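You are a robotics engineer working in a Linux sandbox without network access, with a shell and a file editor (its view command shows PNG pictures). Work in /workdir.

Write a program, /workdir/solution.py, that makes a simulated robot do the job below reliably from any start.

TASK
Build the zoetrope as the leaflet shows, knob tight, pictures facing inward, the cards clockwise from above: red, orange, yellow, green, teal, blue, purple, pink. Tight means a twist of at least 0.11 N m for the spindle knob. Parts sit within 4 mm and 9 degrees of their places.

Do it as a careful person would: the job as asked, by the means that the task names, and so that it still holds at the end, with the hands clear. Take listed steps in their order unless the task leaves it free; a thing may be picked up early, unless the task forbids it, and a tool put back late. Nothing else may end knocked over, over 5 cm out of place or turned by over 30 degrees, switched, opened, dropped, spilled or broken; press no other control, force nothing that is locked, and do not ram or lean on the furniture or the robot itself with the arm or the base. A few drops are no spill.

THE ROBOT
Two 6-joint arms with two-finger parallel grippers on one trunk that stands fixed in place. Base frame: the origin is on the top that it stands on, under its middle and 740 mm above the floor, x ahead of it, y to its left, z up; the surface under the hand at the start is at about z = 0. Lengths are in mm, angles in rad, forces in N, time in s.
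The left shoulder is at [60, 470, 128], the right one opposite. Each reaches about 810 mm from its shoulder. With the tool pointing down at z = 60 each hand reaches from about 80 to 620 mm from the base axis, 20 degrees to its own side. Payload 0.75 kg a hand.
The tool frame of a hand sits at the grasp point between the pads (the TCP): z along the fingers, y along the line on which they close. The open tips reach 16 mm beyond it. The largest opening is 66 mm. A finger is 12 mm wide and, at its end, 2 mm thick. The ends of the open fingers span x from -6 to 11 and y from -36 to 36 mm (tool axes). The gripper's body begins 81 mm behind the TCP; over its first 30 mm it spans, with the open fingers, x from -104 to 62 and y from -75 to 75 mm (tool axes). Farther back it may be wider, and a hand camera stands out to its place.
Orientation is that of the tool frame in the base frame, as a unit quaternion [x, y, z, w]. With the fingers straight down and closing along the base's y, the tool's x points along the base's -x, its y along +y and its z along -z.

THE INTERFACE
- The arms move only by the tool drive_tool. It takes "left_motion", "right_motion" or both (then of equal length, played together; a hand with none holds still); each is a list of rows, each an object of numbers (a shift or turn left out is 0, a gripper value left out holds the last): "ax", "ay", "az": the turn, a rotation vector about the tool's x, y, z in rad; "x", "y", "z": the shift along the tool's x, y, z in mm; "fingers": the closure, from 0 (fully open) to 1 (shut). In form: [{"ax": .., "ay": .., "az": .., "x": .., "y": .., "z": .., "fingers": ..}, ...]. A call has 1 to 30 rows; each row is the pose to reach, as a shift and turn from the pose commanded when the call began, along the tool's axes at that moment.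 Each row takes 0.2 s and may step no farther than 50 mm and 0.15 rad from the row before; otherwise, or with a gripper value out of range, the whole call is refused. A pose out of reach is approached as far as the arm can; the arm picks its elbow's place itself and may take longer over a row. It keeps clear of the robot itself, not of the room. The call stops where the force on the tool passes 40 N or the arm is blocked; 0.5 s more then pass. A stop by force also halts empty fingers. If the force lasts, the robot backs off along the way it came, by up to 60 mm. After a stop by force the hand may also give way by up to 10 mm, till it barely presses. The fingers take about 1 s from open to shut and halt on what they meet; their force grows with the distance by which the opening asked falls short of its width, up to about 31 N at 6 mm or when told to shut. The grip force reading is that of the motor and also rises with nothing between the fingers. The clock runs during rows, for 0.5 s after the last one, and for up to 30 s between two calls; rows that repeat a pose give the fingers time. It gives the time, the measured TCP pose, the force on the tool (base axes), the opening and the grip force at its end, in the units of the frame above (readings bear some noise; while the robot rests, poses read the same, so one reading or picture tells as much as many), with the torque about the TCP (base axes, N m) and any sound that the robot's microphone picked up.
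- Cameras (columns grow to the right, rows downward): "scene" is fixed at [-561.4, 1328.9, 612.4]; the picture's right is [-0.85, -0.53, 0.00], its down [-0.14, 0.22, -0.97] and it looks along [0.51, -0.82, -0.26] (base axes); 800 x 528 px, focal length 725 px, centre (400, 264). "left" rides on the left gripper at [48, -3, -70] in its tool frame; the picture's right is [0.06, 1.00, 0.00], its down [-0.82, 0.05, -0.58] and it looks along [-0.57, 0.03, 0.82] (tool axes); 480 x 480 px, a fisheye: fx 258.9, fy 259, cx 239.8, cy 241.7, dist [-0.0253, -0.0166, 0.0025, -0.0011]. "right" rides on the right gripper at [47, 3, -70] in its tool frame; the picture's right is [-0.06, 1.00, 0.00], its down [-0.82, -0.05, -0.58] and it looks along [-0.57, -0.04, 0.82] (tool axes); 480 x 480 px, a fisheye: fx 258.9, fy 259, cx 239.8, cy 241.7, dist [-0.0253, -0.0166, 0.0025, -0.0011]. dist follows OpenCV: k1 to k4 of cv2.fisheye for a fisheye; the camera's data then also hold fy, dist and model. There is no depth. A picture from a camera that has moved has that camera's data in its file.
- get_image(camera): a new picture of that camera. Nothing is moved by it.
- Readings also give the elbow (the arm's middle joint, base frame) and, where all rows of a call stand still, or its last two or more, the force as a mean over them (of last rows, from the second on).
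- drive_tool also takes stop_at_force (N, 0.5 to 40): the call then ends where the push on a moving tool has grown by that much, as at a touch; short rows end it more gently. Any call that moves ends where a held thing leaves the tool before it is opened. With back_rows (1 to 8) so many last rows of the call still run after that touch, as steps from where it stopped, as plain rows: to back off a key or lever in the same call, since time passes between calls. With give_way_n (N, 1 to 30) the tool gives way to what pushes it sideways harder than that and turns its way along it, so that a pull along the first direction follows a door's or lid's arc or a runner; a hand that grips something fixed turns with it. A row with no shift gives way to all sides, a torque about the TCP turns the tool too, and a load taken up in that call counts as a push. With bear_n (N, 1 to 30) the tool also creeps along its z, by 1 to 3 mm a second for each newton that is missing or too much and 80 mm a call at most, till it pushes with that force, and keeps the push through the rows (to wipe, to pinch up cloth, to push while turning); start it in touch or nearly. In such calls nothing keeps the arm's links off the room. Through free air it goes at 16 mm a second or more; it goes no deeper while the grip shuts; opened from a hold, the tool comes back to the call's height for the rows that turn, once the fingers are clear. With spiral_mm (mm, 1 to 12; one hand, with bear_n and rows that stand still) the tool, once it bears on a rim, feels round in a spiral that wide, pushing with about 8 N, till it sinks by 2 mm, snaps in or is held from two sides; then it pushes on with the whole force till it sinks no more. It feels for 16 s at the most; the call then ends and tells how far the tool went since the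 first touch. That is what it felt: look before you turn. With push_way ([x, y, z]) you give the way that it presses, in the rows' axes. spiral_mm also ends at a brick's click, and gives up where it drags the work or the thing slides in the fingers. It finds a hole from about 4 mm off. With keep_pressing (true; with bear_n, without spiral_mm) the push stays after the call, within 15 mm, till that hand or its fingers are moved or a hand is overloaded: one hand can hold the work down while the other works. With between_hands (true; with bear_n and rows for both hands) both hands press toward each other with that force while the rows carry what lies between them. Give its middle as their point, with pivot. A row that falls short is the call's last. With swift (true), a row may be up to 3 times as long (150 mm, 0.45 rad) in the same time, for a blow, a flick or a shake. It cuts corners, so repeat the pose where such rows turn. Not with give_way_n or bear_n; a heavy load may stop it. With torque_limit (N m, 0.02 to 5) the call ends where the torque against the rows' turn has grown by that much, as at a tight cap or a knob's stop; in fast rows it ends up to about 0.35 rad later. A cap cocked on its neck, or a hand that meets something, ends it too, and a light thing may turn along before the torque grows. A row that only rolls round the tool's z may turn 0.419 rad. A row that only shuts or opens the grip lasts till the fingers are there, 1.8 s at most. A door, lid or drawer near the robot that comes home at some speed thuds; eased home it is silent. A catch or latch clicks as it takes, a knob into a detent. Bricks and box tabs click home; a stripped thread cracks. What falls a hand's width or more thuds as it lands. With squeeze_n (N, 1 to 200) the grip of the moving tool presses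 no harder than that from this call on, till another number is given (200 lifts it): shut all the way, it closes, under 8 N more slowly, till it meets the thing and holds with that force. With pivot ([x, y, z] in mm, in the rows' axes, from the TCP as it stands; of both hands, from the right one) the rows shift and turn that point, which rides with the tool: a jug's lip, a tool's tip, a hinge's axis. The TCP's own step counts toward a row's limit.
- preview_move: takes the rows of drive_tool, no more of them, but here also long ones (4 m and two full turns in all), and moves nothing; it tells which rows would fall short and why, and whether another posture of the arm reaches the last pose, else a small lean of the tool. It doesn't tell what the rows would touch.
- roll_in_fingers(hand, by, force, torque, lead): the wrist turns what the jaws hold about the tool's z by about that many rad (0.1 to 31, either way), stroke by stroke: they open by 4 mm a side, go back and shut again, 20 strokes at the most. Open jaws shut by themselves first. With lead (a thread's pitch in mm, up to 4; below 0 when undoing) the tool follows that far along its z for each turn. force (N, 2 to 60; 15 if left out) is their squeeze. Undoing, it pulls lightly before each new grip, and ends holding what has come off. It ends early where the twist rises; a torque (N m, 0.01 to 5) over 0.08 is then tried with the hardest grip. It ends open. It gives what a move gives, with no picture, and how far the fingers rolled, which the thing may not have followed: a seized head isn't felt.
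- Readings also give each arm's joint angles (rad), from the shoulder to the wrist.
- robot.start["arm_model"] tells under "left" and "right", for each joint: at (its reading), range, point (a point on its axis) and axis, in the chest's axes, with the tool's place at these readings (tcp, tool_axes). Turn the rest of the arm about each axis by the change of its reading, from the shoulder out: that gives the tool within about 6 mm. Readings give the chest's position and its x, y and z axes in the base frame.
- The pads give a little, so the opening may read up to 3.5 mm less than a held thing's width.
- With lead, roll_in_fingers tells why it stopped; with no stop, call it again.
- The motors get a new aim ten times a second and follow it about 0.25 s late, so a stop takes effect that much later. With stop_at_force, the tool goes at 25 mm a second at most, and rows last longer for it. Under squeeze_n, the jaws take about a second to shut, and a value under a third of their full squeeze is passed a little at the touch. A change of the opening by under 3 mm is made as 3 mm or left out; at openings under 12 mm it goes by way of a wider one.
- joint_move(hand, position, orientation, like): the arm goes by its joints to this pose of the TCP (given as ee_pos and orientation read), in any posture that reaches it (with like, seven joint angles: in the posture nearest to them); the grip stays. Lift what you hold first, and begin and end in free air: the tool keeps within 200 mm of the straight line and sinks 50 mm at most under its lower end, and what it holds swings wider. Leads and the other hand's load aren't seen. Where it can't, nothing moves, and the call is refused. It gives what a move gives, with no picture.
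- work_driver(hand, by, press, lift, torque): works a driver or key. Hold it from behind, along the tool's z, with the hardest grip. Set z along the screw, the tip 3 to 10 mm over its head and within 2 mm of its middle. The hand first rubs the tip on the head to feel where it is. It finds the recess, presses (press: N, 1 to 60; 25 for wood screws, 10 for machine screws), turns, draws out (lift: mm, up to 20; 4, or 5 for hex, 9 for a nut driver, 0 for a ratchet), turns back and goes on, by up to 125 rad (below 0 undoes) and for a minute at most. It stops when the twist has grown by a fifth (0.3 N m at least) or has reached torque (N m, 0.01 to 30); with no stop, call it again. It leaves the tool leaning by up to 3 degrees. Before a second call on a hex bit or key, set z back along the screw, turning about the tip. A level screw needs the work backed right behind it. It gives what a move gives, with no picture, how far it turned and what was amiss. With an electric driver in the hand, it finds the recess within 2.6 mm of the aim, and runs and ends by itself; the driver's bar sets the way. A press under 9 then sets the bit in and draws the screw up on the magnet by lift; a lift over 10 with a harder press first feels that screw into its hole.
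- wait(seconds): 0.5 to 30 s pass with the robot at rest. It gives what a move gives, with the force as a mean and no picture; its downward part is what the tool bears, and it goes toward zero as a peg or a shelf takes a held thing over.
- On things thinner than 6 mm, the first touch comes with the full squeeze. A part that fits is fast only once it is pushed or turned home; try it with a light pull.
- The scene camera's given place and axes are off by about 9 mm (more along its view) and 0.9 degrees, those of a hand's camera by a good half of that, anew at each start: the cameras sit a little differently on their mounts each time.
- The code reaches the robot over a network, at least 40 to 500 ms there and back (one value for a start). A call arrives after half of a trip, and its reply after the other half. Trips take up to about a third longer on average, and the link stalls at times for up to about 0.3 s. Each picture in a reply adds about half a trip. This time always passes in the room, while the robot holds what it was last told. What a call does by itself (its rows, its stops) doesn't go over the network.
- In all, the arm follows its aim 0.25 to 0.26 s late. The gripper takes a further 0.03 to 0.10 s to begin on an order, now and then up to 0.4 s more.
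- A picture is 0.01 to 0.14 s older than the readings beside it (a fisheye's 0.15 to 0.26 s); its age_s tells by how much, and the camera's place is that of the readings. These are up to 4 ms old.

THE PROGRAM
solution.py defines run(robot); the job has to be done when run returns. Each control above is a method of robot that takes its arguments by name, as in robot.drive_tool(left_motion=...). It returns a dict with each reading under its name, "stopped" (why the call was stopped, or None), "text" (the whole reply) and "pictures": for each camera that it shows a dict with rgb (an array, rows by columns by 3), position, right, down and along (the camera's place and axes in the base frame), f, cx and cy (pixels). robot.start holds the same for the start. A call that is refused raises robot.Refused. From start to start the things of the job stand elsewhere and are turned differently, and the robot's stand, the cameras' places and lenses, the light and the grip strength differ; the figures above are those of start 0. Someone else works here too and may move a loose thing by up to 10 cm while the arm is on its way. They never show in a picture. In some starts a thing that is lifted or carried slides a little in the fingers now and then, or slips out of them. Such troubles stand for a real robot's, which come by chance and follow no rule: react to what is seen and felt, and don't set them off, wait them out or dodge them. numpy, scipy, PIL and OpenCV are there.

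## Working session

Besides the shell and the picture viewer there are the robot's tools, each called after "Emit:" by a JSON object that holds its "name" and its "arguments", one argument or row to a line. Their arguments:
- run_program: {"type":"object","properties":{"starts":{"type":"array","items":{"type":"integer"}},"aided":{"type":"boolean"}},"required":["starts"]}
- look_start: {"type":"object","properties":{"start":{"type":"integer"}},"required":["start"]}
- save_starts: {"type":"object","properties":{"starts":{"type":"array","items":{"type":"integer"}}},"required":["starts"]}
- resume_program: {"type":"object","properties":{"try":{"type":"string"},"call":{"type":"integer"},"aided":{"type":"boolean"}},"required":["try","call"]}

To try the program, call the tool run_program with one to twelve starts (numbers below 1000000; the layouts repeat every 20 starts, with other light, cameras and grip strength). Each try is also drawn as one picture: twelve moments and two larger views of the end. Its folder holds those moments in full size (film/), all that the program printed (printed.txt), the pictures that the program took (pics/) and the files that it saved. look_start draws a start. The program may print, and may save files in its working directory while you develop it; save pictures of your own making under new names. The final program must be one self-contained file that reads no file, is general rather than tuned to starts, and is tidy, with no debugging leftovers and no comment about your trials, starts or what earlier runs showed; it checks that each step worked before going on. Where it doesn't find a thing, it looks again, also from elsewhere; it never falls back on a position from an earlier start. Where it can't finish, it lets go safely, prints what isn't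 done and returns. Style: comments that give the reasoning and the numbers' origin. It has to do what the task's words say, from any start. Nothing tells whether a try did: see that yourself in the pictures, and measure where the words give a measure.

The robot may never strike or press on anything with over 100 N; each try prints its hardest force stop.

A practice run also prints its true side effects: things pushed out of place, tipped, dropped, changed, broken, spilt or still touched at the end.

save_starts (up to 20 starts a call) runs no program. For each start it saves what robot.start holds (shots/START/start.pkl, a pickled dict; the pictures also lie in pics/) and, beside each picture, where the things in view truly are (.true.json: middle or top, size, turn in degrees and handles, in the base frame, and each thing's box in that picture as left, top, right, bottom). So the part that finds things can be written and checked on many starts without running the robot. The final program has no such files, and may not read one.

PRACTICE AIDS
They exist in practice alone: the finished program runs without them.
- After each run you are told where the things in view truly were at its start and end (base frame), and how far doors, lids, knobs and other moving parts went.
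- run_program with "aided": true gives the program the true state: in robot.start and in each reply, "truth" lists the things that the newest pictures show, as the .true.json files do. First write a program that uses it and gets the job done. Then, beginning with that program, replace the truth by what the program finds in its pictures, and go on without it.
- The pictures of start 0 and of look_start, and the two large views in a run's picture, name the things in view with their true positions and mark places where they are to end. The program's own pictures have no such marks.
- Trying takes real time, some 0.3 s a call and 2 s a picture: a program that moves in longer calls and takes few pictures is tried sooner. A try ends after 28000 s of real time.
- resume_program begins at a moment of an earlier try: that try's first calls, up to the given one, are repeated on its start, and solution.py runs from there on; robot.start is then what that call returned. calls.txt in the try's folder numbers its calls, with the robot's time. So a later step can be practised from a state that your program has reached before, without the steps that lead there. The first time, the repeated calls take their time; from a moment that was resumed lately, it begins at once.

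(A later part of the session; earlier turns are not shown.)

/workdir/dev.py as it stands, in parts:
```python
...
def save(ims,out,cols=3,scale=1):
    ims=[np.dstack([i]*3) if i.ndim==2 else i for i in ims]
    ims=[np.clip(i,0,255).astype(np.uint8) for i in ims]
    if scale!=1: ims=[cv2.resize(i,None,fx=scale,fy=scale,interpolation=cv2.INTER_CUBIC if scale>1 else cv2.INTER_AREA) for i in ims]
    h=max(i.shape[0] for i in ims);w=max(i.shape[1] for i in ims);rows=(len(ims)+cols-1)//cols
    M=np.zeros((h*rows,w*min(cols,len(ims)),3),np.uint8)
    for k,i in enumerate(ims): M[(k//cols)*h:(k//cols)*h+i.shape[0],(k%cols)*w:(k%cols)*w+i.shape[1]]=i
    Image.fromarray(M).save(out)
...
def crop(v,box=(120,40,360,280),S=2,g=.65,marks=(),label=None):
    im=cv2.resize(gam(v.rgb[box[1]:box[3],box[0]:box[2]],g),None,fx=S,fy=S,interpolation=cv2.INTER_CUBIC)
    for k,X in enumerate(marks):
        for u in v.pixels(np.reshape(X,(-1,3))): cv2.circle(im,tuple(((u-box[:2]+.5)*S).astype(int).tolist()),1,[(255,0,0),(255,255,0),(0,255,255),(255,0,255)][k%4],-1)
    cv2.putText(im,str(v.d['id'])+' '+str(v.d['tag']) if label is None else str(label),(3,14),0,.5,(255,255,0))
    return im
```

Emit:
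{"name": "run_program", "arguments": {
  "starts": [100,101,102,103,104,105,106,107,108,109,110,111]
}}

```text
start 100: the program ran to its end; ended at 1219 s after 830 calls; force stops 0; side effects: none; picture: runs/031_start100/film.png
truly, at the start (base frame, mm): bearing collar middle [252.0, -110.0, 15.0], turned 69.0 degrees; slotted turntable middle [285.0, 259.0, 22.0], turned 104.0 degrees; red picture card middle [433.0, 161.0, 49.0], turned -90.0 degrees; orange picture card middle [348.0, -199.0, 49.0], turned -90.0 degrees; yellow picture card middle [433.0, -184.0, 49.0], turned -90.0 degrees; green picture card middle [433.0, 91.0, 49.0], turned -90.0 degrees; teal picture card middle [348.0, -284.0, 49.0], turned -90.0 degrees; blue picture card middle [433.0, -324.0, 49.0], turned -90.0 degrees; purple picture card middle [433.0, 231.0, 49.0], turned -90.0 degrees; pink picture card middle [433.0, -254.0, 49.0], turned -90.0 degrees; spindle stand middle [358.0, -49.0, 45.0], turned -90.0 degrees; zoetrope kit board middle [348.0, -49.0, 13.0], turned -90.0 degrees; zoetrope leaflet middle [627.0, -104.0, 133.0], turned -84.0 degrees
truly, at the end (base frame, mm): slotted turntable middle [358.0, -48.0, 56.0], turned -40.0 degrees; red picture card middle [363.0, -107.0, 81.0], turned -175.0 degrees; orange picture card middle [319.0, -96.0, 81.0], turned 140.0 degrees; yellow picture card middle [296.0, -54.0, 81.0], turned 95.0 degrees; green picture card middle [313.0, -11.0, 81.0], turned 50.0 degrees; teal picture card middle [353.0, 13.0, 81.0], turned 5.0 degrees; blue picture card middle [398.0, -1.0, 81.0], turned -40.0 degrees; purple picture card middle [420.0, -43.0, 81.0], turned -84.0 degrees; pink picture card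 middle [433.0, -254.0, 49.0], turned -90.0 degrees; spindle knob middle [358.0, -48.0, 79.0], turned -108.0 degrees; spindle stand middle [358.0, -48.0, 45.0], turned -90.0 degrees; zoetrope kit board middle [348.0, -49.0, 13.0], turned -90.0 degrees
Stopped: the pink card has missed its slot. Not done: pink card

start 101: the program ran to its end; ended at 1140 s after 869 calls; force stops 0; side effects: none; picture: runs/031_start101/film.png
truly, at the start (base frame, mm): bearing collar middle [135.0, -113.0, 8.0], turned 36.0 degrees; slotted turntable middle [264.0, 150.0, 22.0], turned -115.0 degrees; red picture card middle [433.0, 161.0, 49.0], turned -90.0 degrees; orange picture card middle [348.0, -199.0, 49.0], turned -90.0 degrees; yellow picture card middle [433.0, -184.0, 49.0], turned -90.0 degrees; green picture card middle [433.0, 91.0, 49.0], turned -90.0 degrees; teal picture card middle [348.0, -284.0, 49.0], turned -90.0 degrees; blue picture card middle [433.0, -324.0, 49.0], turned -90.0 degrees; purple picture card middle [433.0, 231.0, 49.0], turned -90.0 degrees; pink picture card middle [433.0, -254.0, 49.0], turned -90.0 degrees; spindle knob middle [275.0, -103.0, 14.0], turned 178.0 degrees; spindle stand middle [358.0, -49.0, 45.0], turned -90.0 degrees; zoetrope kit board middle [348.0, -49.0, 13.0], turned -90.0 degrees; zoetrope leaflet middle [653.0, -136.0, 133.0], turned -94.0 degrees
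truly, at the end (base frame, mm): slotted turntable middle [357.0, -50.0, 56.0], turned 90.0 degrees; red picture card middle [356.0, -112.0, 81.0], turned 180.0 degrees; orange picture card middle [313.0, -94.0, 81.0], turned 134.0 degrees; yellow picture card middle [298.0, -50.0, 81.0], turned 90.0 degrees; green picture card middle [313.0, -6.0, 81.0], turned 45.0 degrees; teal picture card middle [357.0, 12.0, 81.0], turned -1.0 degrees; blue picture card middle [401.0, -6.0, 81.0], turned -45.0 degrees; purple picture card middle [422.0, -50.0, 81.0], turned -90.0 degrees; pink picture card middle [400.0, -94.0, 81.0], turned -135.0 degrees; spindle knob middle [357.0, -50.0, 79.0], turned -162.0 degrees; spindle stand middle [357.0, -50.0, 45.0], turned -90.0 degrees; zoetrope kit board middle [347.0, -49.0, 13.0], turned -90.0 degrees
The zoetrope is built.

start 102: the program ran to its end; ended at 1216 s after 743 calls; force stops 0; side effects: none; picture: runs/031_start102/film.png
truly, at the start (base frame, mm): bearing collar middle [209.0, -67.0, 15.0], turned -21.0 degrees; slotted turntable middle [250.0, 272.0, 22.0], turned 2.0 degrees; red picture card middle [383.0, 161.0, 49.0], turned -90.0 degrees; orange picture card middle [298.0, -199.0, 49.0], turned -90.0 degrees; yellow picture card middle [383.0, -184.0, 49.0], turned -90.0 degrees; green picture card middle [383.0, 91.0, 49.0], turned -90.0 degrees; teal picture card middle [298.0, -284.0, 49.0], turned -90.0 degrees; blue picture card middle [383.0, -324.0, 49.0], turned -90.0 degrees; purple picture card middle [383.0, 231.0, 49.0], turned -90.0 degrees; pink picture card middle [383.0, -254.0, 49.0], turned -90.0 degrees; spindle knob middle [173.0, -219.0, 14.0], turned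 -122.0 degrees; spindle stand middle [308.0, -49.0, 45.0], turned -90.0 degrees; zoetrope kit board middle [298.0, -49.0, 13.0], turned -90.0 degrees; zoetrope leaflet middle [603.0, 17.0, 133.0], turned -85.0 degrees
truly, at the end (base frame, mm): slotted turntable middle [307.0, -49.0, 56.0], turned -134.0 degrees; red picture card middle [309.0, -111.0, 81.0], turned -178.0 degrees; orange picture card middle [265.0, -94.0, 81.0], turned 136.0 degrees; yellow picture card middle [246.0, -51.0, 81.0], turned 91.0 degrees; green picture card middle [264.0, -8.0, 81.0], turned 46.0 degrees; teal picture card middle [306.0, 13.0, 81.0], turned 1.0 degrees; blue picture card middle [350.0, -4.0, 81.0], turned -44.0 degrees; purple picture card middle [370.0, -47.0, 81.0], turned -89.0 degrees; pink picture card middle [353.0, -92.0, 81.0], turned -134.0 degrees; spindle knob middle [308.0, -49.0, 79.0], turned -117.0 degrees; spindle stand middle [308.0, -49.0, 45.0], turned -90.0 degrees; zoetrope kit board middle [298.0, -49.0, 13.0], turned -90.0 degrees
The zoetrope is built.

start 103: the program ran to its end; ended at 993 s after 667 calls; force stops 0; side effects: none; picture: runs/031_start103/film.png
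truly, at the start (base frame, mm): bearing collar middle [149.0, -152.0, 8.0], turned 46.0 degrees; slotted turntable middle [296.0, 233.0, 22.0], turned 17.0 degrees; red picture card middle [433.0, 161.0, 49.0], turned -90.0 degrees; orange picture card middle [348.0, -199.0, 49.0], turned -90.0 degrees; yellow picture card middle [433.0, -184.0, 49.0], turned -90.0 degrees; green picture card middle [433.0, 91.0, 49.0], turned -90.0 degrees; teal picture card middle [348.0, -284.0, 49.0], turned -90.0 degrees; blue picture card middle [433.0, -324.0, 49.0], turned -90.0 degrees; purple picture card middle [433.0, 231.0, 49.0], turned -90.0 degrees; pink picture card middle [433.0, -254.0, 49.0], turned -90.0 degrees; spindle knob middle [381.0, -384.0, 14.0], turned -20.0 degrees; spindle stand middle [358.0, -49.0, 45.0], turned -90.0 degrees; zoetrope kit board middle [348.0, -49.0, 13.0], turned -90.0 degrees; zoetrope leaflet middle [619.0, 75.0, 133.0], turned -96.0 degrees
truly, at the end (base frame, mm): slotted turntable middle [357.0, -49.0, 56.0], turned -135.0 degrees; red picture card middle [357.0, -111.0, 81.0], turned 180.0 degrees; orange picture card middle [314.0, -93.0, 81.0], turned 135.0 degrees; yellow picture card middle [296.0, -49.0, 81.0], turned 90.0 degrees; green picture card middle [315.0, -7.0, 81.0], turned 45.0 degrees; teal picture card middle [358.0, 13.0, 81.0], turned 0.0 degrees; blue picture card middle [401.0, -5.0, 81.0], turned -45.0 degrees; purple picture card middle [419.0, -49.0, 81.0], turned -91.0 degrees; pink picture card middle [401.0, -93.0, 81.0], turned -135.0 degrees; spindle knob middle [358.0, -49.0, 79.0], turned 44.0 degrees; spindle stand middle [358.0, -49.0, 45.0], turned -90.0 degrees; zoetrope kit board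 middle [348.0, -49.0, 13.0], turned -90.0 degrees; zoetrope leaflet middle [619.0, 75.0, 133.0], turned -96.0 degrees
The zoetrope is built.

start 104: the program ran to its end; ended at 1391 s after 723 calls; force stops 0; side effects: none; picture: runs/031_start104/film.png
truly, at the start (base frame, mm): bearing collar middle [211.0, -168.0, 13.0], turned -104.0 degrees; slotted turntable middle [306.0, 122.0, 22.0], turned 34.0 degrees; red picture card middle [433.0, 161.0, 49.0], turned -90.0 degrees; orange picture card middle [348.0, -199.0, 49.0], turned -90.0 degrees; yellow picture card middle [433.0, -184.0, 49.0], turned -90.0 degrees; green picture card middle [433.0, 91.0, 49.0], turned -90.0 degrees; teal picture card middle [348.0, -284.0, 49.0], turned -90.0 degrees; blue picture card middle [433.0, -324.0, 49.0], turned -90.0 degrees; purple picture card middle [433.0, 231.0, 49.0], turned -90.0 degrees; pink picture card middle [433.0, -254.0, 49.0], turned -90.0 degrees; spindle knob middle [475.0, -325.0, 14.0], turned -132.0 degrees; spindle stand middle [358.0, -49.0, 45.0], turned -90.0 degrees; zoetrope kit board middle [348.0, -49.0, 13.0], turned -90.0 degrees; zoetrope leaflet middle [648.0, -51.0, 133.0], turned -81.0 degrees
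truly, at the end (base frame, mm): slotted turntable middle [357.0, -48.0, 56.0], turned -90.0 degrees; red picture card middle [357.0, -110.0, 81.0], turned 179.0 degrees; orange picture card middle [316.0, -90.0, 81.0], turned 135.0 degrees; yellow picture card middle [296.0, -48.0, 81.0], turned 90.0 degrees; green picture card middle [314.0, -5.0, 81.0], turned 45.0 degrees; teal picture card middle [358.0, 14.0, 81.0], turned 1.0 degrees; blue picture card middle [401.0, -4.0, 81.0], turned -45.0 degrees; purple picture card middle [419.0, -48.0, 81.0], turned -90.0 degrees; pink picture card middle [401.0, -92.0, 81.0], turned -135.0 degrees; spindle knob middle [358.0, -48.0, 79.0], turned 111.0 degrees; zoetrope kit board middle [348.0, -49.0, 13.0], turned -90.0 degrees
The zoetrope is built.

start 105: the program ran to its end; ended at 1212 s after 770 calls; force stops 0; side effects: none; picture: runs/031_start105/film.png
truly, at the start (base frame, mm): bearing collar middle [162.0, -183.0, 8.0], turned -127.0 degrees; slotted turntable middle [261.0, 179.0, 22.0], turned 140.0 degrees; red picture card middle [433.0, 161.0, 49.0], turned -90.0 degrees; orange picture card middle [348.0, -199.0, 49.0], turned -90.0 degrees; yellow picture card middle [433.0, -184.0, 49.0], turned -90.0 degrees; green picture card middle [433.0, 91.0, 49.0], turned -90.0 degrees; teal picture card middle [348.0, -284.0, 49.0], turned -90.0 degrees; blue picture card middle [433.0, -324.0, 49.0], turned -90.0 degrees; purple picture card middle [433.0, 231.0, 49.0], turned -90.0 degrees; pink picture card middle [433.0, -254.0, 49.0], turned -90.0 degrees; spindle knob middle [273.0, -118.0, 14.0], turned 104.0 degrees; spindle stand middle [358.0, -49.0, 45.0],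 turned -90.0 degrees; zoetrope kit board middle [348.0, -49.0, 13.0], turned -90.0 degrees; zoetrope leaflet middle [608.0, 8.0, 133.0], turned -88.0 degrees
truly, at the end (base frame, mm): slotted turntable middle [358.0, -48.0, 56.0], turned -1.0 degrees; red picture card middle [357.0, -110.0, 81.0], turned 180.0 degrees; orange picture card middle [314.0, -91.0, 81.0], turned 134.0 degrees; yellow picture card middle [296.0, -48.0, 81.0], turned 89.0 degrees; green picture card middle [315.0, -4.0, 81.0], turned 45.0 degrees; teal picture card middle [359.0, 14.0, 81.0], turned 0.0 degrees; blue picture card middle [402.0, -5.0, 81.0], turned -46.0 degrees; purple picture card middle [420.0, -49.0, 81.0], turned -91.0 degrees; pink picture card middle [402.0, -93.0, 81.0], turned -136.0 degrees; spindle knob middle [358.0, -48.0, 79.0], turned 108.0 degrees; spindle stand middle [358.0, -48.0, 45.0], turned -90.0 degrees; zoetrope kit board middle [348.0, -49.0, 13.0], turned -90.0 degrees
The zoetrope is built.

start 106: the program ran to its end; ended at 1317 s after 847 calls; force stops 0; side effects: none; picture: runs/031_start106/film.png
truly, at the start (base frame, mm): bearing collar middle [222.0, -131.0, 15.0], turned 47.0 degrees; slotted turntable middle [252.0, 188.0, 22.0], turned 120.0 degrees; red picture card middle [433.0, 161.0, 49.0], turned -90.0 degrees; orange picture card middle [348.0, -199.0, 49.0], turned -90.0 degrees; yellow picture card middle [433.0, -184.0, 49.0], turned -90.0 degrees; green picture card middle [433.0, 91.0, 49.0], turned -90.0 degrees; teal picture card middle [348.0, -284.0, 49.0], turned -90.0 degrees; blue picture card middle [433.0, -324.0, 49.0], turned -90.0 degrees; purple picture card middle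 [433.0, 231.0, 49.0], turned -90.0 degrees; pink picture card middle [433.0, -254.0, 49.0], turned -90.0 degrees; spindle knob middle [212.0, 7.0, 11.0], turned 74.0 degrees; spindle stand middle [358.0, -49.0, 45.0], turned -90.0 degrees; zoetrope kit board middle [348.0, -49.0, 13.0], turned -90.0 degrees; zoetrope leaflet middle [633.0, 58.0, 133.0], turned -89.0 degrees
truly, at the end (base frame, mm): slotted turntable middle [358.0, -49.0, 56.0], turned 0.0 degrees; red picture card middle [357.0, -111.0, 81.0], turned -180.0 degrees; orange picture card middle [314.0, -93.0, 81.0], turned 135.0 degrees; yellow picture card middle [296.0, -49.0, 81.0], turned 90.0 degrees; green picture card middle [314.0, -5.0, 81.0], turned 45.0 degrees; teal picture card middle [358.0, 13.0, 81.0], turned 1.0 degrees; blue picture card middle [402.0, -5.0, 81.0], turned -46.0 degrees; purple picture card middle [420.0, -49.0, 81.0], turned -91.0 degrees; pink picture card middle [401.0, -93.0, 81.0], turned -136.0 degrees; spindle knob middle [358.0, -49.0, 79.0], turned -106.0 degrees; spindle stand middle [358.0, -49.0, 45.0], turned -90.0 degrees; zoetrope kit board middle [348.0, -49.0, 13.0], turned -90.0 degrees
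The zoetrope is built.

start 107: the program ran to its end; ended at 1071 s after 753 calls; force stops 0; side effects: none; picture: runs/031_start107/film.png
truly, at the start (base frame, mm): bearing collar middle [144.0, -52.0, 8.0], turned -139.0 degrees; slotted turntable middle [245.0, 132.0, 22.0], turned 103.0 degrees; red picture card middle [433.0, 161.0, 49.0], turned -90.0 degrees; orange picture card middle [348.0, -199.0, 49.0], turned -90.0 degrees; yellow picture card middle [433.0, -184.0, 49.0], turned -90.0 degrees; green picture card middle [433.0, 91.0, 49.0], turned -90.0 degrees; teal picture card middle [348.0, -284.0, 49.0], turned -90.0 degrees; blue picture card middle [433.0, -324.0, 49.0], turned -90.0 degrees; purple picture card middle [433.0, 231.0, 49.0], turned -90.0 degrees; pink picture card middle [433.0, -254.0, 49.0], turned -90.0 degrees; spindle knob middle [271.0, -193.0, 14.0], turned 1.0 degrees; spindle stand middle [358.0, -49.0, 45.0], turned -90.0 degrees; zoetrope kit board middle [348.0, -49.0, 13.0], turned -90.0 degrees; zoetrope leaflet middle [636.0, -33.0, 133.0], turned -93.0 degrees
truly, at the end (base frame, mm): slotted turntable middle [357.0, -48.0, 56.0], turned -44.0 degrees; red picture card middle [358.0, -110.0, 81.0], turned -179.0 degrees; orange picture card middle [314.0, -93.0, 81.0], turned 136.0 degrees; yellow picture card middle [295.0, -49.0, 81.0], turned 91.0 degrees; green picture card middle [312.0, -5.0, 81.0], turned 46.0 degrees; teal picture card middle [356.0, 14.0, 81.0], turned 2.0 degrees; blue picture card middle [400.0, -4.0, 81.0], turned -45.0 degrees; purple picture card middle [419.0, -47.0, 81.0], turned -89.0 degrees; pink picture card middle [402.0, -91.0, 81.0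], turned -135.0 degrees; spindle knob middle [357.0, -48.0, 79.0], turned 17.0 degrees; spindle stand middle [357.0, -48.0, 45.0], turned -90.0 degrees; zoetrope kit board middle [348.0, -49.0, 13.0], turned -90.0 degrees
The zoetrope is built.

start 108: the program ran to its end; ended at 1146 s after 882 calls; force stops 0; side effects: none; picture: runs/031_start108/film.png
truly, at the start (base frame, mm): bearing collar middle [157.0, -164.0, 8.0], turned 150.0 degrees; slotted turntable middle [269.0, 170.0, 22.0], turned -80.0 degrees; red picture card middle [433.0, 161.0, 49.0], turned -90.0 degrees; orange picture card middle [348.0, -199.0, 49.0], turned -90.0 degrees; yellow picture card middle [433.0, -184.0, 49.0], turned -90.0 degrees; green picture card middle [433.0, 91.0, 49.0], turned -90.0 degrees; teal picture card middle [348.0, -284.0, 49.0], turned -90.0 degrees; blue picture card middle [433.0, -324.0, 49.0], turned -90.0 degrees; purple picture card middle [433.0, 231.0, 49.0], turned -90.0 degrees; pink picture card middle [433.0, -254.0, 49.0], turned -90.0 degrees; spindle knob middle [476.0, -203.0, 14.0], turned -29.0 degrees; spindle stand middle [358.0, -49.0, 45.0], turned -90.0 degrees; zoetrope kit board middle [348.0, -49.0, 13.0], turned -90.0 degrees; zoetrope leaflet middle [639.0, 68.0, 133.0], turned -92.0 degrees
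truly, at the end (base frame, mm): slotted turntable middle [358.0, -48.0, 56.0], turned 137.0 degrees; red picture card middle [360.0, -110.0, 81.0], turned -178.0 degrees; orange picture card middle [314.0, -96.0, 81.0], turned 137.0 degrees; yellow picture card middle [296.0, -51.0, 81.0], turned 92.0 degrees; green picture card middle [313.0, -6.0, 81.0], turned 47.0 degrees; teal picture card middle [356.0, 14.0, 81.0], turned 3.0 degrees; blue picture card middle [401.0, -3.0, 81.0], turned -42.0 degrees; purple picture card middle [420.0, -46.0, 81.0], turned -88.0 degrees; pink picture card middle [403.0, -91.0, 81.0], turned -132.0 degrees; spindle knob middle [359.0, -48.0, 79.0], turned -144.0 degrees; spindle stand middle [359.0, -48.0, 45.0], turned -90.0 degrees; zoetrope kit board middle [348.0, -49.0, 13.0], turned -90.0 degrees
The zoetrope is built.

start 109: the program ran to its end; ended at 1061 s after 746 calls; force stops 0; side effects: none; picture: runs/031_start109/film.png
truly, at the start (base frame, mm): bearing collar middle [267.0, -125.0, 15.0], turned -107.0 degrees; slotted turntable middle [316.0, 120.0, 22.0], turned -46.0 degrees; red picture card middle [433.0, 161.0, 49.0], turned -90.0 degrees; orange picture card middle [348.0, -199.0, 49.0], turned -90.0 degrees; yellow picture card middle [433.0, -184.0, 49.0], turned -90.0 degrees; green picture card middle [433.0, 91.0, 49.0], turned -90.0 degrees; teal picture card middle [348.0, -284.0, 49.0], turned -90.0 degrees; blue picture card middle [433.0, -324.0, 49.0], turned -90.0 degrees; purple picture card middle [433.0, 231.0, 49.0], turned -90.0 degrees; pink picture card middle [433.0, -254.0, 49.0], turned -90.0 degrees; spindle knob middle [369.0, -336.0, 14.0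], turned -87.0 degrees; spindle stand middle [358.0, -49.0, 45.0], turned -90.0 degrees; zoetrope kit board middle [348.0, -49.0, 13.0], turned -90.0 degrees; zoetrope leaflet middle [642.0, -71.0, 133.0], turned -101.0 degrees
truly, at the end (base frame, mm): slotted turntable middle [357.0, -48.0, 56.0], turned 179.0 degrees; red picture card middle [356.0, -110.0, 81.0], turned 179.0 degrees; orange picture card middle [315.0, -89.0, 81.0], turned 134.0 degrees; yellow picture card middle [299.0, -48.0, 81.0], turned 89.0 degrees; green picture card middle [315.0, -4.0, 81.0], turned 44.0 degrees; teal picture card middle [358.0, 13.0, 81.0], turned -1.0 degrees; blue picture card middle [402.0, -5.0, 81.0], turned -45.0 degrees; purple picture card middle [419.0, -49.0, 81.0], turned -91.0 degrees; pink picture card middle [400.0, -93.0, 81.0], turned -135.0 degrees; spindle knob middle [358.0, -49.0, 79.0], turned 6.0 degrees; spindle stand middle [358.0, -49.0, 45.0], turned -90.0 degrees; zoetrope kit board middle [348.0, -49.0, 13.0], turned -90.0 degrees
The zoetrope is built.

start 110: the program ran to its end; ended at 1478 s after 873 calls; force stops 0; side effects: none; picture: runs/031_start110/film.png
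truly, at the start (base frame, mm): bearing collar middle [247.0, -83.0, 15.0], turned -99.0 degrees; slotted turntable middle [311.0, 263.0, 22.0], turned 111.0 degrees; red picture card middle [433.0, 161.0, 49.0], turned -90.0 degrees; orange picture card middle [348.0, -199.0, 49.0], turned -90.0 degrees; yellow picture card middle [433.0, -184.0, 49.0], turned -90.0 degrees; green picture card middle [433.0, 91.0, 49.0], turned -90.0 degrees; teal picture card middle [348.0, -284.0, 49.0], turned -90.0 degrees; blue picture card middle [433.0, -324.0, 49.0], turned -90.0 degrees; purple picture card middle [433.0, 231.0, 49.0], turned -90.0 degrees; pink picture card middle [433.0, -254.0, 49.0], turned -90.0 degrees; spindle knob middle [436.0, -395.0, 11.0], turned -144.0 degrees; spindle stand middle [358.0, -49.0, 45.0], turned -90.0 degrees; zoetrope kit board middle [348.0, -49.0, 13.0], turned -90.0 degrees; zoetrope leaflet middle [632.0, 3.0, 133.0], turned -85.0 degrees
truly, at the end (base frame, mm): slotted turntable middle [358.0, -48.0, 56.0], turned -45.0 degrees; red picture card middle [358.0, -110.0, 81.0], turned -180.0 degrees; orange picture card middle [315.0, -92.0, 81.0], turned 136.0 degrees; yellow picture card middle [296.0, -49.0, 81.0], turned 91.0 degrees; green picture card middle [314.0, -5.0, 81.0], turned 45.0 degrees; teal picture card middle [358.0, 14.0, 81.0], turned 0.0 degrees; blue picture card middle [402.0, -4.0, 81.0], turned -44.0 degrees; purple picture card middle [420.0, -48.0, 81.0], turned -90.0 degrees; pink picture card middle [402.0, -92.0, 81.0], turned -135.0 degrees; spindle knob middle [358.0, -48.0, 79.0], turned -159.0 degrees; spindle stand middle [358.0, -48.0, 45.0], turned -90.0 degrees; zoetrope kit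 board middle [348.0, -49.0, 13.0], turned -90.0 degrees
The zoetrope is built.

start 111: the program ran to its end; ended at 1102 s after 776 calls; force stops 0; side effects: none; picture: runs/031_start111/film.png
truly, at the start (base frame, mm): bearing collar middle [225.0, -174.0, 15.0], turned 48.0 degrees; slotted turntable middle [309.0, 198.0, 22.0], turned -5.0 degrees; red picture card middle [433.0, 161.0, 49.0], turned -90.0 degrees; orange picture card middle [348.0, -199.0, 49.0], turned -90.0 degrees; yellow picture card middle [433.0, -184.0, 49.0], turned -90.0 degrees; green picture card middle [433.0, 91.0, 49.0], turned -90.0 degrees; teal picture card middle [348.0, -284.0, 49.0], turned -90.0 degrees; blue picture card middle [433.0, -324.0, 49.0], turned -90.0 degrees; purple picture card middle [433.0, 231.0, 49.0], turned -90.0 degrees; pink picture card middle [433.0, -254.0, 49.0], turned -90.0 degrees; spindle knob middle [311.0, -176.0, 14.0], turned -86.0 degrees; spindle stand middle [358.0, -49.0, 45.0], turned -90.0 degrees; zoetrope kit board middle [348.0, -49.0, 13.0], turned -90.0 degrees; zoetrope leaflet middle [634.0, -21.0, 133.0], turned -92.0 degrees
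truly, at the end (base frame, mm): slotted turntable middle [357.0, -48.0, 56.0], turned -136.0 degrees; red picture card middle [356.0, -110.0, 81.0], turned 179.0 degrees; orange picture card middle [312.0, -90.0, 81.0], turned 134.0 degrees; yellow picture card middle [295.0, -46.0, 81.0], turned 89.0 degrees; green picture card middle [315.0, -3.0, 81.0], turned 44.0 degrees; teal picture card middle [359.0, 14.0, 81.0], turned -1.0 degrees; blue picture card middle [402.0, -5.0, 81.0], turned -47.0 degrees; purple picture card middle [419.0, -49.0, 81.0], turned -92.0 degrees; pink picture card middle [400.0, -93.0, 81.0], turned -136.0 degrees; spindle knob middle [357.0, -48.0, 79.0], turned -10.0 degrees; spindle stand middle [357.0, -48.0, 45.0], turned -90.0 degrees; zoetrope kit board middle [348.0, -49.0, 13.0], turned -90.0 degrees
The zoetrope is built.
```

```bash
cd /workdir && cmp solution.py lib.py && cp solution.py final_031.py && ls runs/031_start100 && ls runs/031_start100/pics | wc -l && ls runs/031_start100/pics | tail -80 | grep png | tr '\n' ' ' && cat runs/031_start100/printed.txt && tail -5 runs/031_start100/calls.txt; cat devhook.py
```

```text
calls.txt
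film
film.png
pics
printed.txt
solution.py
452
758_right.png 763_right.png 766_right.png 769_right.png 772_right.png 775_right.png 778_right.png 781_right.png 784_right.png 787_right.png 790_right.png 794_right.png 798_right.png 801_right.png 804_right.png 807_right.png 810_right.png 814_right.png 817_right.png 820_right.png 823_right.png 826_right.png 830_right.png 833_right.png 836_right.png 839_right.png 842_right.png 847_right.png 850_right.png 853_right.png 856_right.png 860_right.png 863_right.png 866_right.png 869_right.png 872_right.png 876_right.png 879_right.png 882_right.png 885_right.png Stopped: the pink card has missed its slot. Not done: pink card
826 1210.2 s drive_tool
827 1210.4 s get_image
828 1211.7 s drive_tool
829 1213.7 s drive_tool
830 1218.8 s drive_tool


# ======== DEV ONLY ========
import pickle, os, time, traceback, glob
np.set_printoptions(precision=1, suppress=True, linewidth=200)
class Spy:
    def __init__(s, robot): s.r = robot; s.start = robot.start; s.Refused = robot.Refused; s.n = 0; s.npic = 0; s.truth = {}; s.t = 0; s.eat(robot.start)
    def eat(s, r):
        for t in r.get('truth') or []: s.truth[t['name']] = t
        s.t = r.get('time_s', s.t)
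    def __getattr__(s, name):
        if name.startswith('__') or name == 'r': raise AttributeError(name)
        def call(**k):
            r = getattr(s.r, name)(**k); s.n += 1; s.eat(r)
            if name == 'get_image': s.npic += 1
            extra = [l for l in r['text'].split('\n') if not l.startswith(('time_s', 'left_', 'right_', 'chest', 'left joints', 'right joints', 'taken'))]
            if (extra or r['stopped']) and name != 'preview_move': log('    [%d %s %.0fs]' % (s.n, name, s.t), r['stopped'] or '', ' | '.join(extra)[:400])
            return r
        return call
    def __getstate__(s): return dict(n=s.n, truth=s.truth, t=s.t, npic=s.npic, o=s.__dict__.get('o'))
    def __setstate__(s, d): s.__dict__.update(d)
VIEWS = []
_look = Arm.look
def _devlook(self, picture=None):
    v = _look(self, picture)
    fs = sorted(glob.glob('pics/*_%s.png' % self.hand), key=lambda f: int(os.path.basename(f).split('_')[0]))
    v.id = len(VIEWS)
    VIEWS.append(dict(id=v.id, hand=self.hand, file=os.path.abspath(fs[-1 if picture is None else 0]) if fs else None, R=v.R, p=v.p, tool=v.tool, located=v.located, mount=self.mount, width=self.width, n=self.robot.n, pred=self.pose(), q=self.q, truth=dict(self.robot.truth), tag=getattr(self, 'tag', '')))
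    pickle.dump(VIEWS, open('views.pkl', 'wb'))
    return v
Arm.look = _devlook
def tilt(R): return np.degrees(np.r_[R[0, 2], R[1, 2], np.arctan2(-R[0, 1], R[1, 1])])
def checkpoint(obj, spy, name):
    def conv(o):
        if isinstance(o, (Arm, Calibration)) or type(o).__name__ in ('Job', 'Spy', 'Part', 'Card', 'Grip'):
            if id(o) in memo: return ('ref', memo[id(o)])
            memo[id(o)] = len(memo); k = memo[id(o)]
            d = o.__getstate__() if isinstance(o, Spy) else o.__dict__
            return ('obj', k, type(o).__name__, {a: conv(b) for a, b in d.items() if a != 'reply'})
        if isinstance(o, View): return ('val', None)
        if isinstance(o, Round): return ('round', o.name)
        if isinstance(o, dict): return ('items', [(conv(a), conv(b)) for a, b in o.items()])
        if isinstance(o, dict): return ('dict', {a: conv(b) for a, b in o.items()})
        if isinstance(o, list): return ('list', [conv(b) for b in o])
        return ('val', o)
    memo = {}
    pickle.dump(conv(obj), open('ck_%s.pkl' % name, 'wb')); log('CHECKPOINT', name, 'call', spy.n, 't', spy.t)
def restore(path, robot):
    memo = {}
    def conv(t):
        if t[0] == 'ref': return memo[t[1]]
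        if t[0] == 'obj':
            o = object.__new__(globals()[t[2]]); memo[t[1]] = o
            o.__dict__.update({a: conv(b) for a, b in t[3].items()})
            if t[2] == 'Spy': o.__dict__.update(r=robot, start=robot.start, Refused=robot.Refused)
            if t[2] == 'Arm': o.reply = robot.start
            return o
        if t[0] == 'round': return {p.name: p for p in (COLLAR, HUB, KNOB)}[t[1]]
        if t[0] == 'items': return {conv(a): conv(b) for a, b in t[1]}
        if t[0] == 'dict': return {a: conv(b) for a, b in t[1].items()}
        if t[0] == 'list': return [conv(b) for b in t[1]]
        return t[1]
    return conv(pickle.load(open(path, 'rb')))
```

View /workdir/runs/031_start100/film.png

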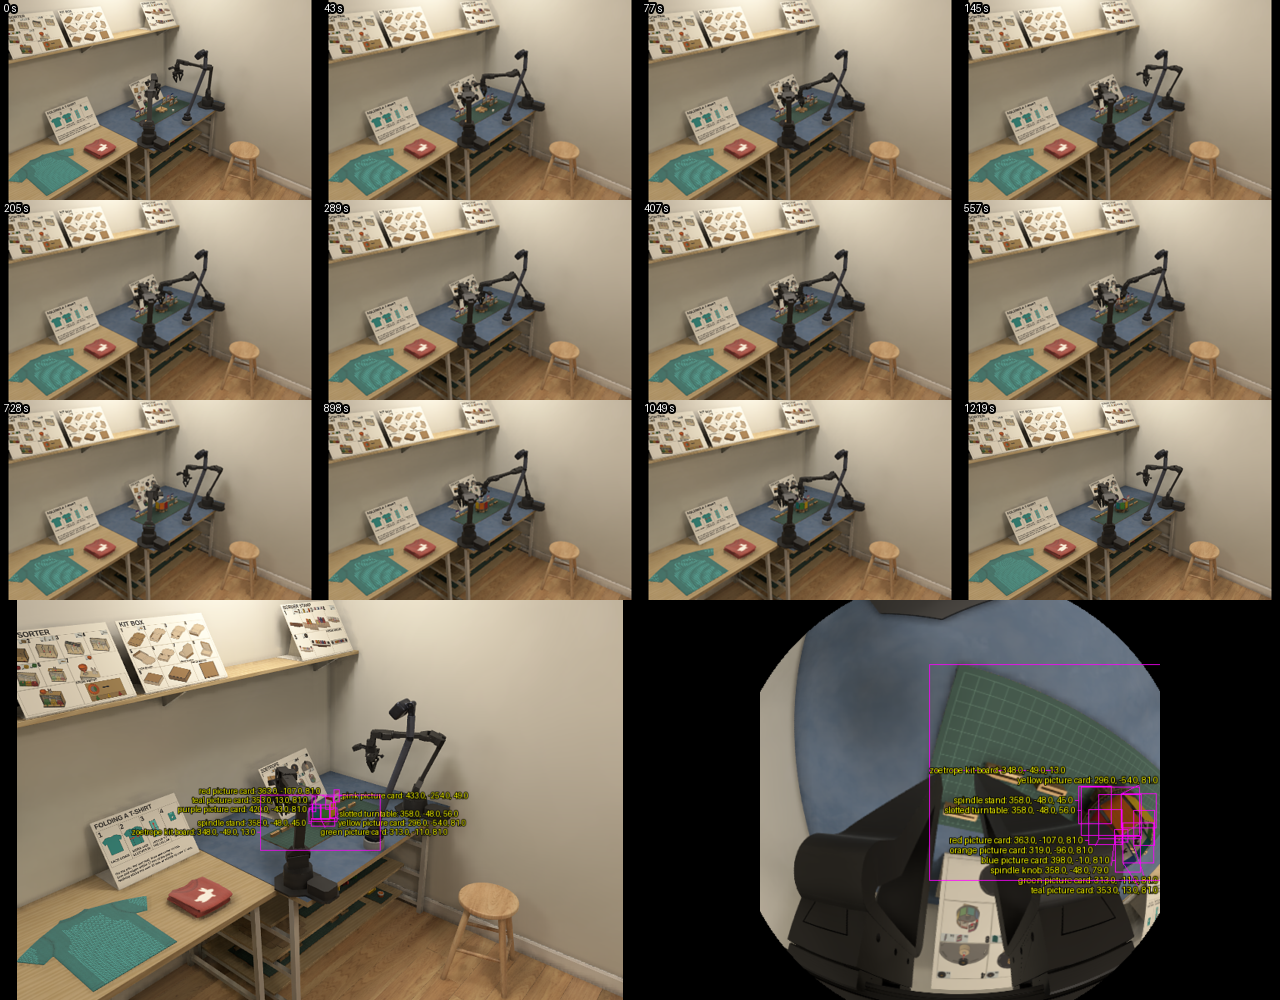

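```bash
cd /workdir && cat mont.py; python3 - <<'E'
from PIL import Image, ImageDraw
import glob, os
fs=sorted(glob.glob('runs/031_start100/pics/*_right.png'),key=lambda f:int(os.path.basename(f).split('_')[0]))
fs=fs[-48:-6]
W=Image.new('RGB',(7*228,6*260))
for i,f in enumerate(fs):
    im=Image.open(f).crop((90,70,390,412)).resize((228,260)); ImageDraw.Draw(im).text((2,2),os.path.basename(f)[:3],fill='yellow'); W.paste(im,(i%7*228,i//7*260))
W.save('v/a.png')
E
```

```text
import sys
from PIL import Image
def mont(files,out,cols,scale=1):
    ims=[Image.open(f).convert('RGB') for f in files]
    w=max(i.width for i in ims);h=max(i.height for i in ims)
    rows=(len(ims)+cols-1)//cols
    M=Image.new('RGB',(w*cols,h*rows))
    for k,i in enumerate(ims): M.paste(i,((k%cols)*w,(k//cols)*h))
    if scale!=1: M=M.resize((int(M.width*scale),int(M.height*scale)),Image.LANCZOS)
    M.save(out)
if __name__=='__main__':
    mont(sys.argv[4:],sys.argv[1],int(sys.argv[2]),float(sys.argv[3]))
```

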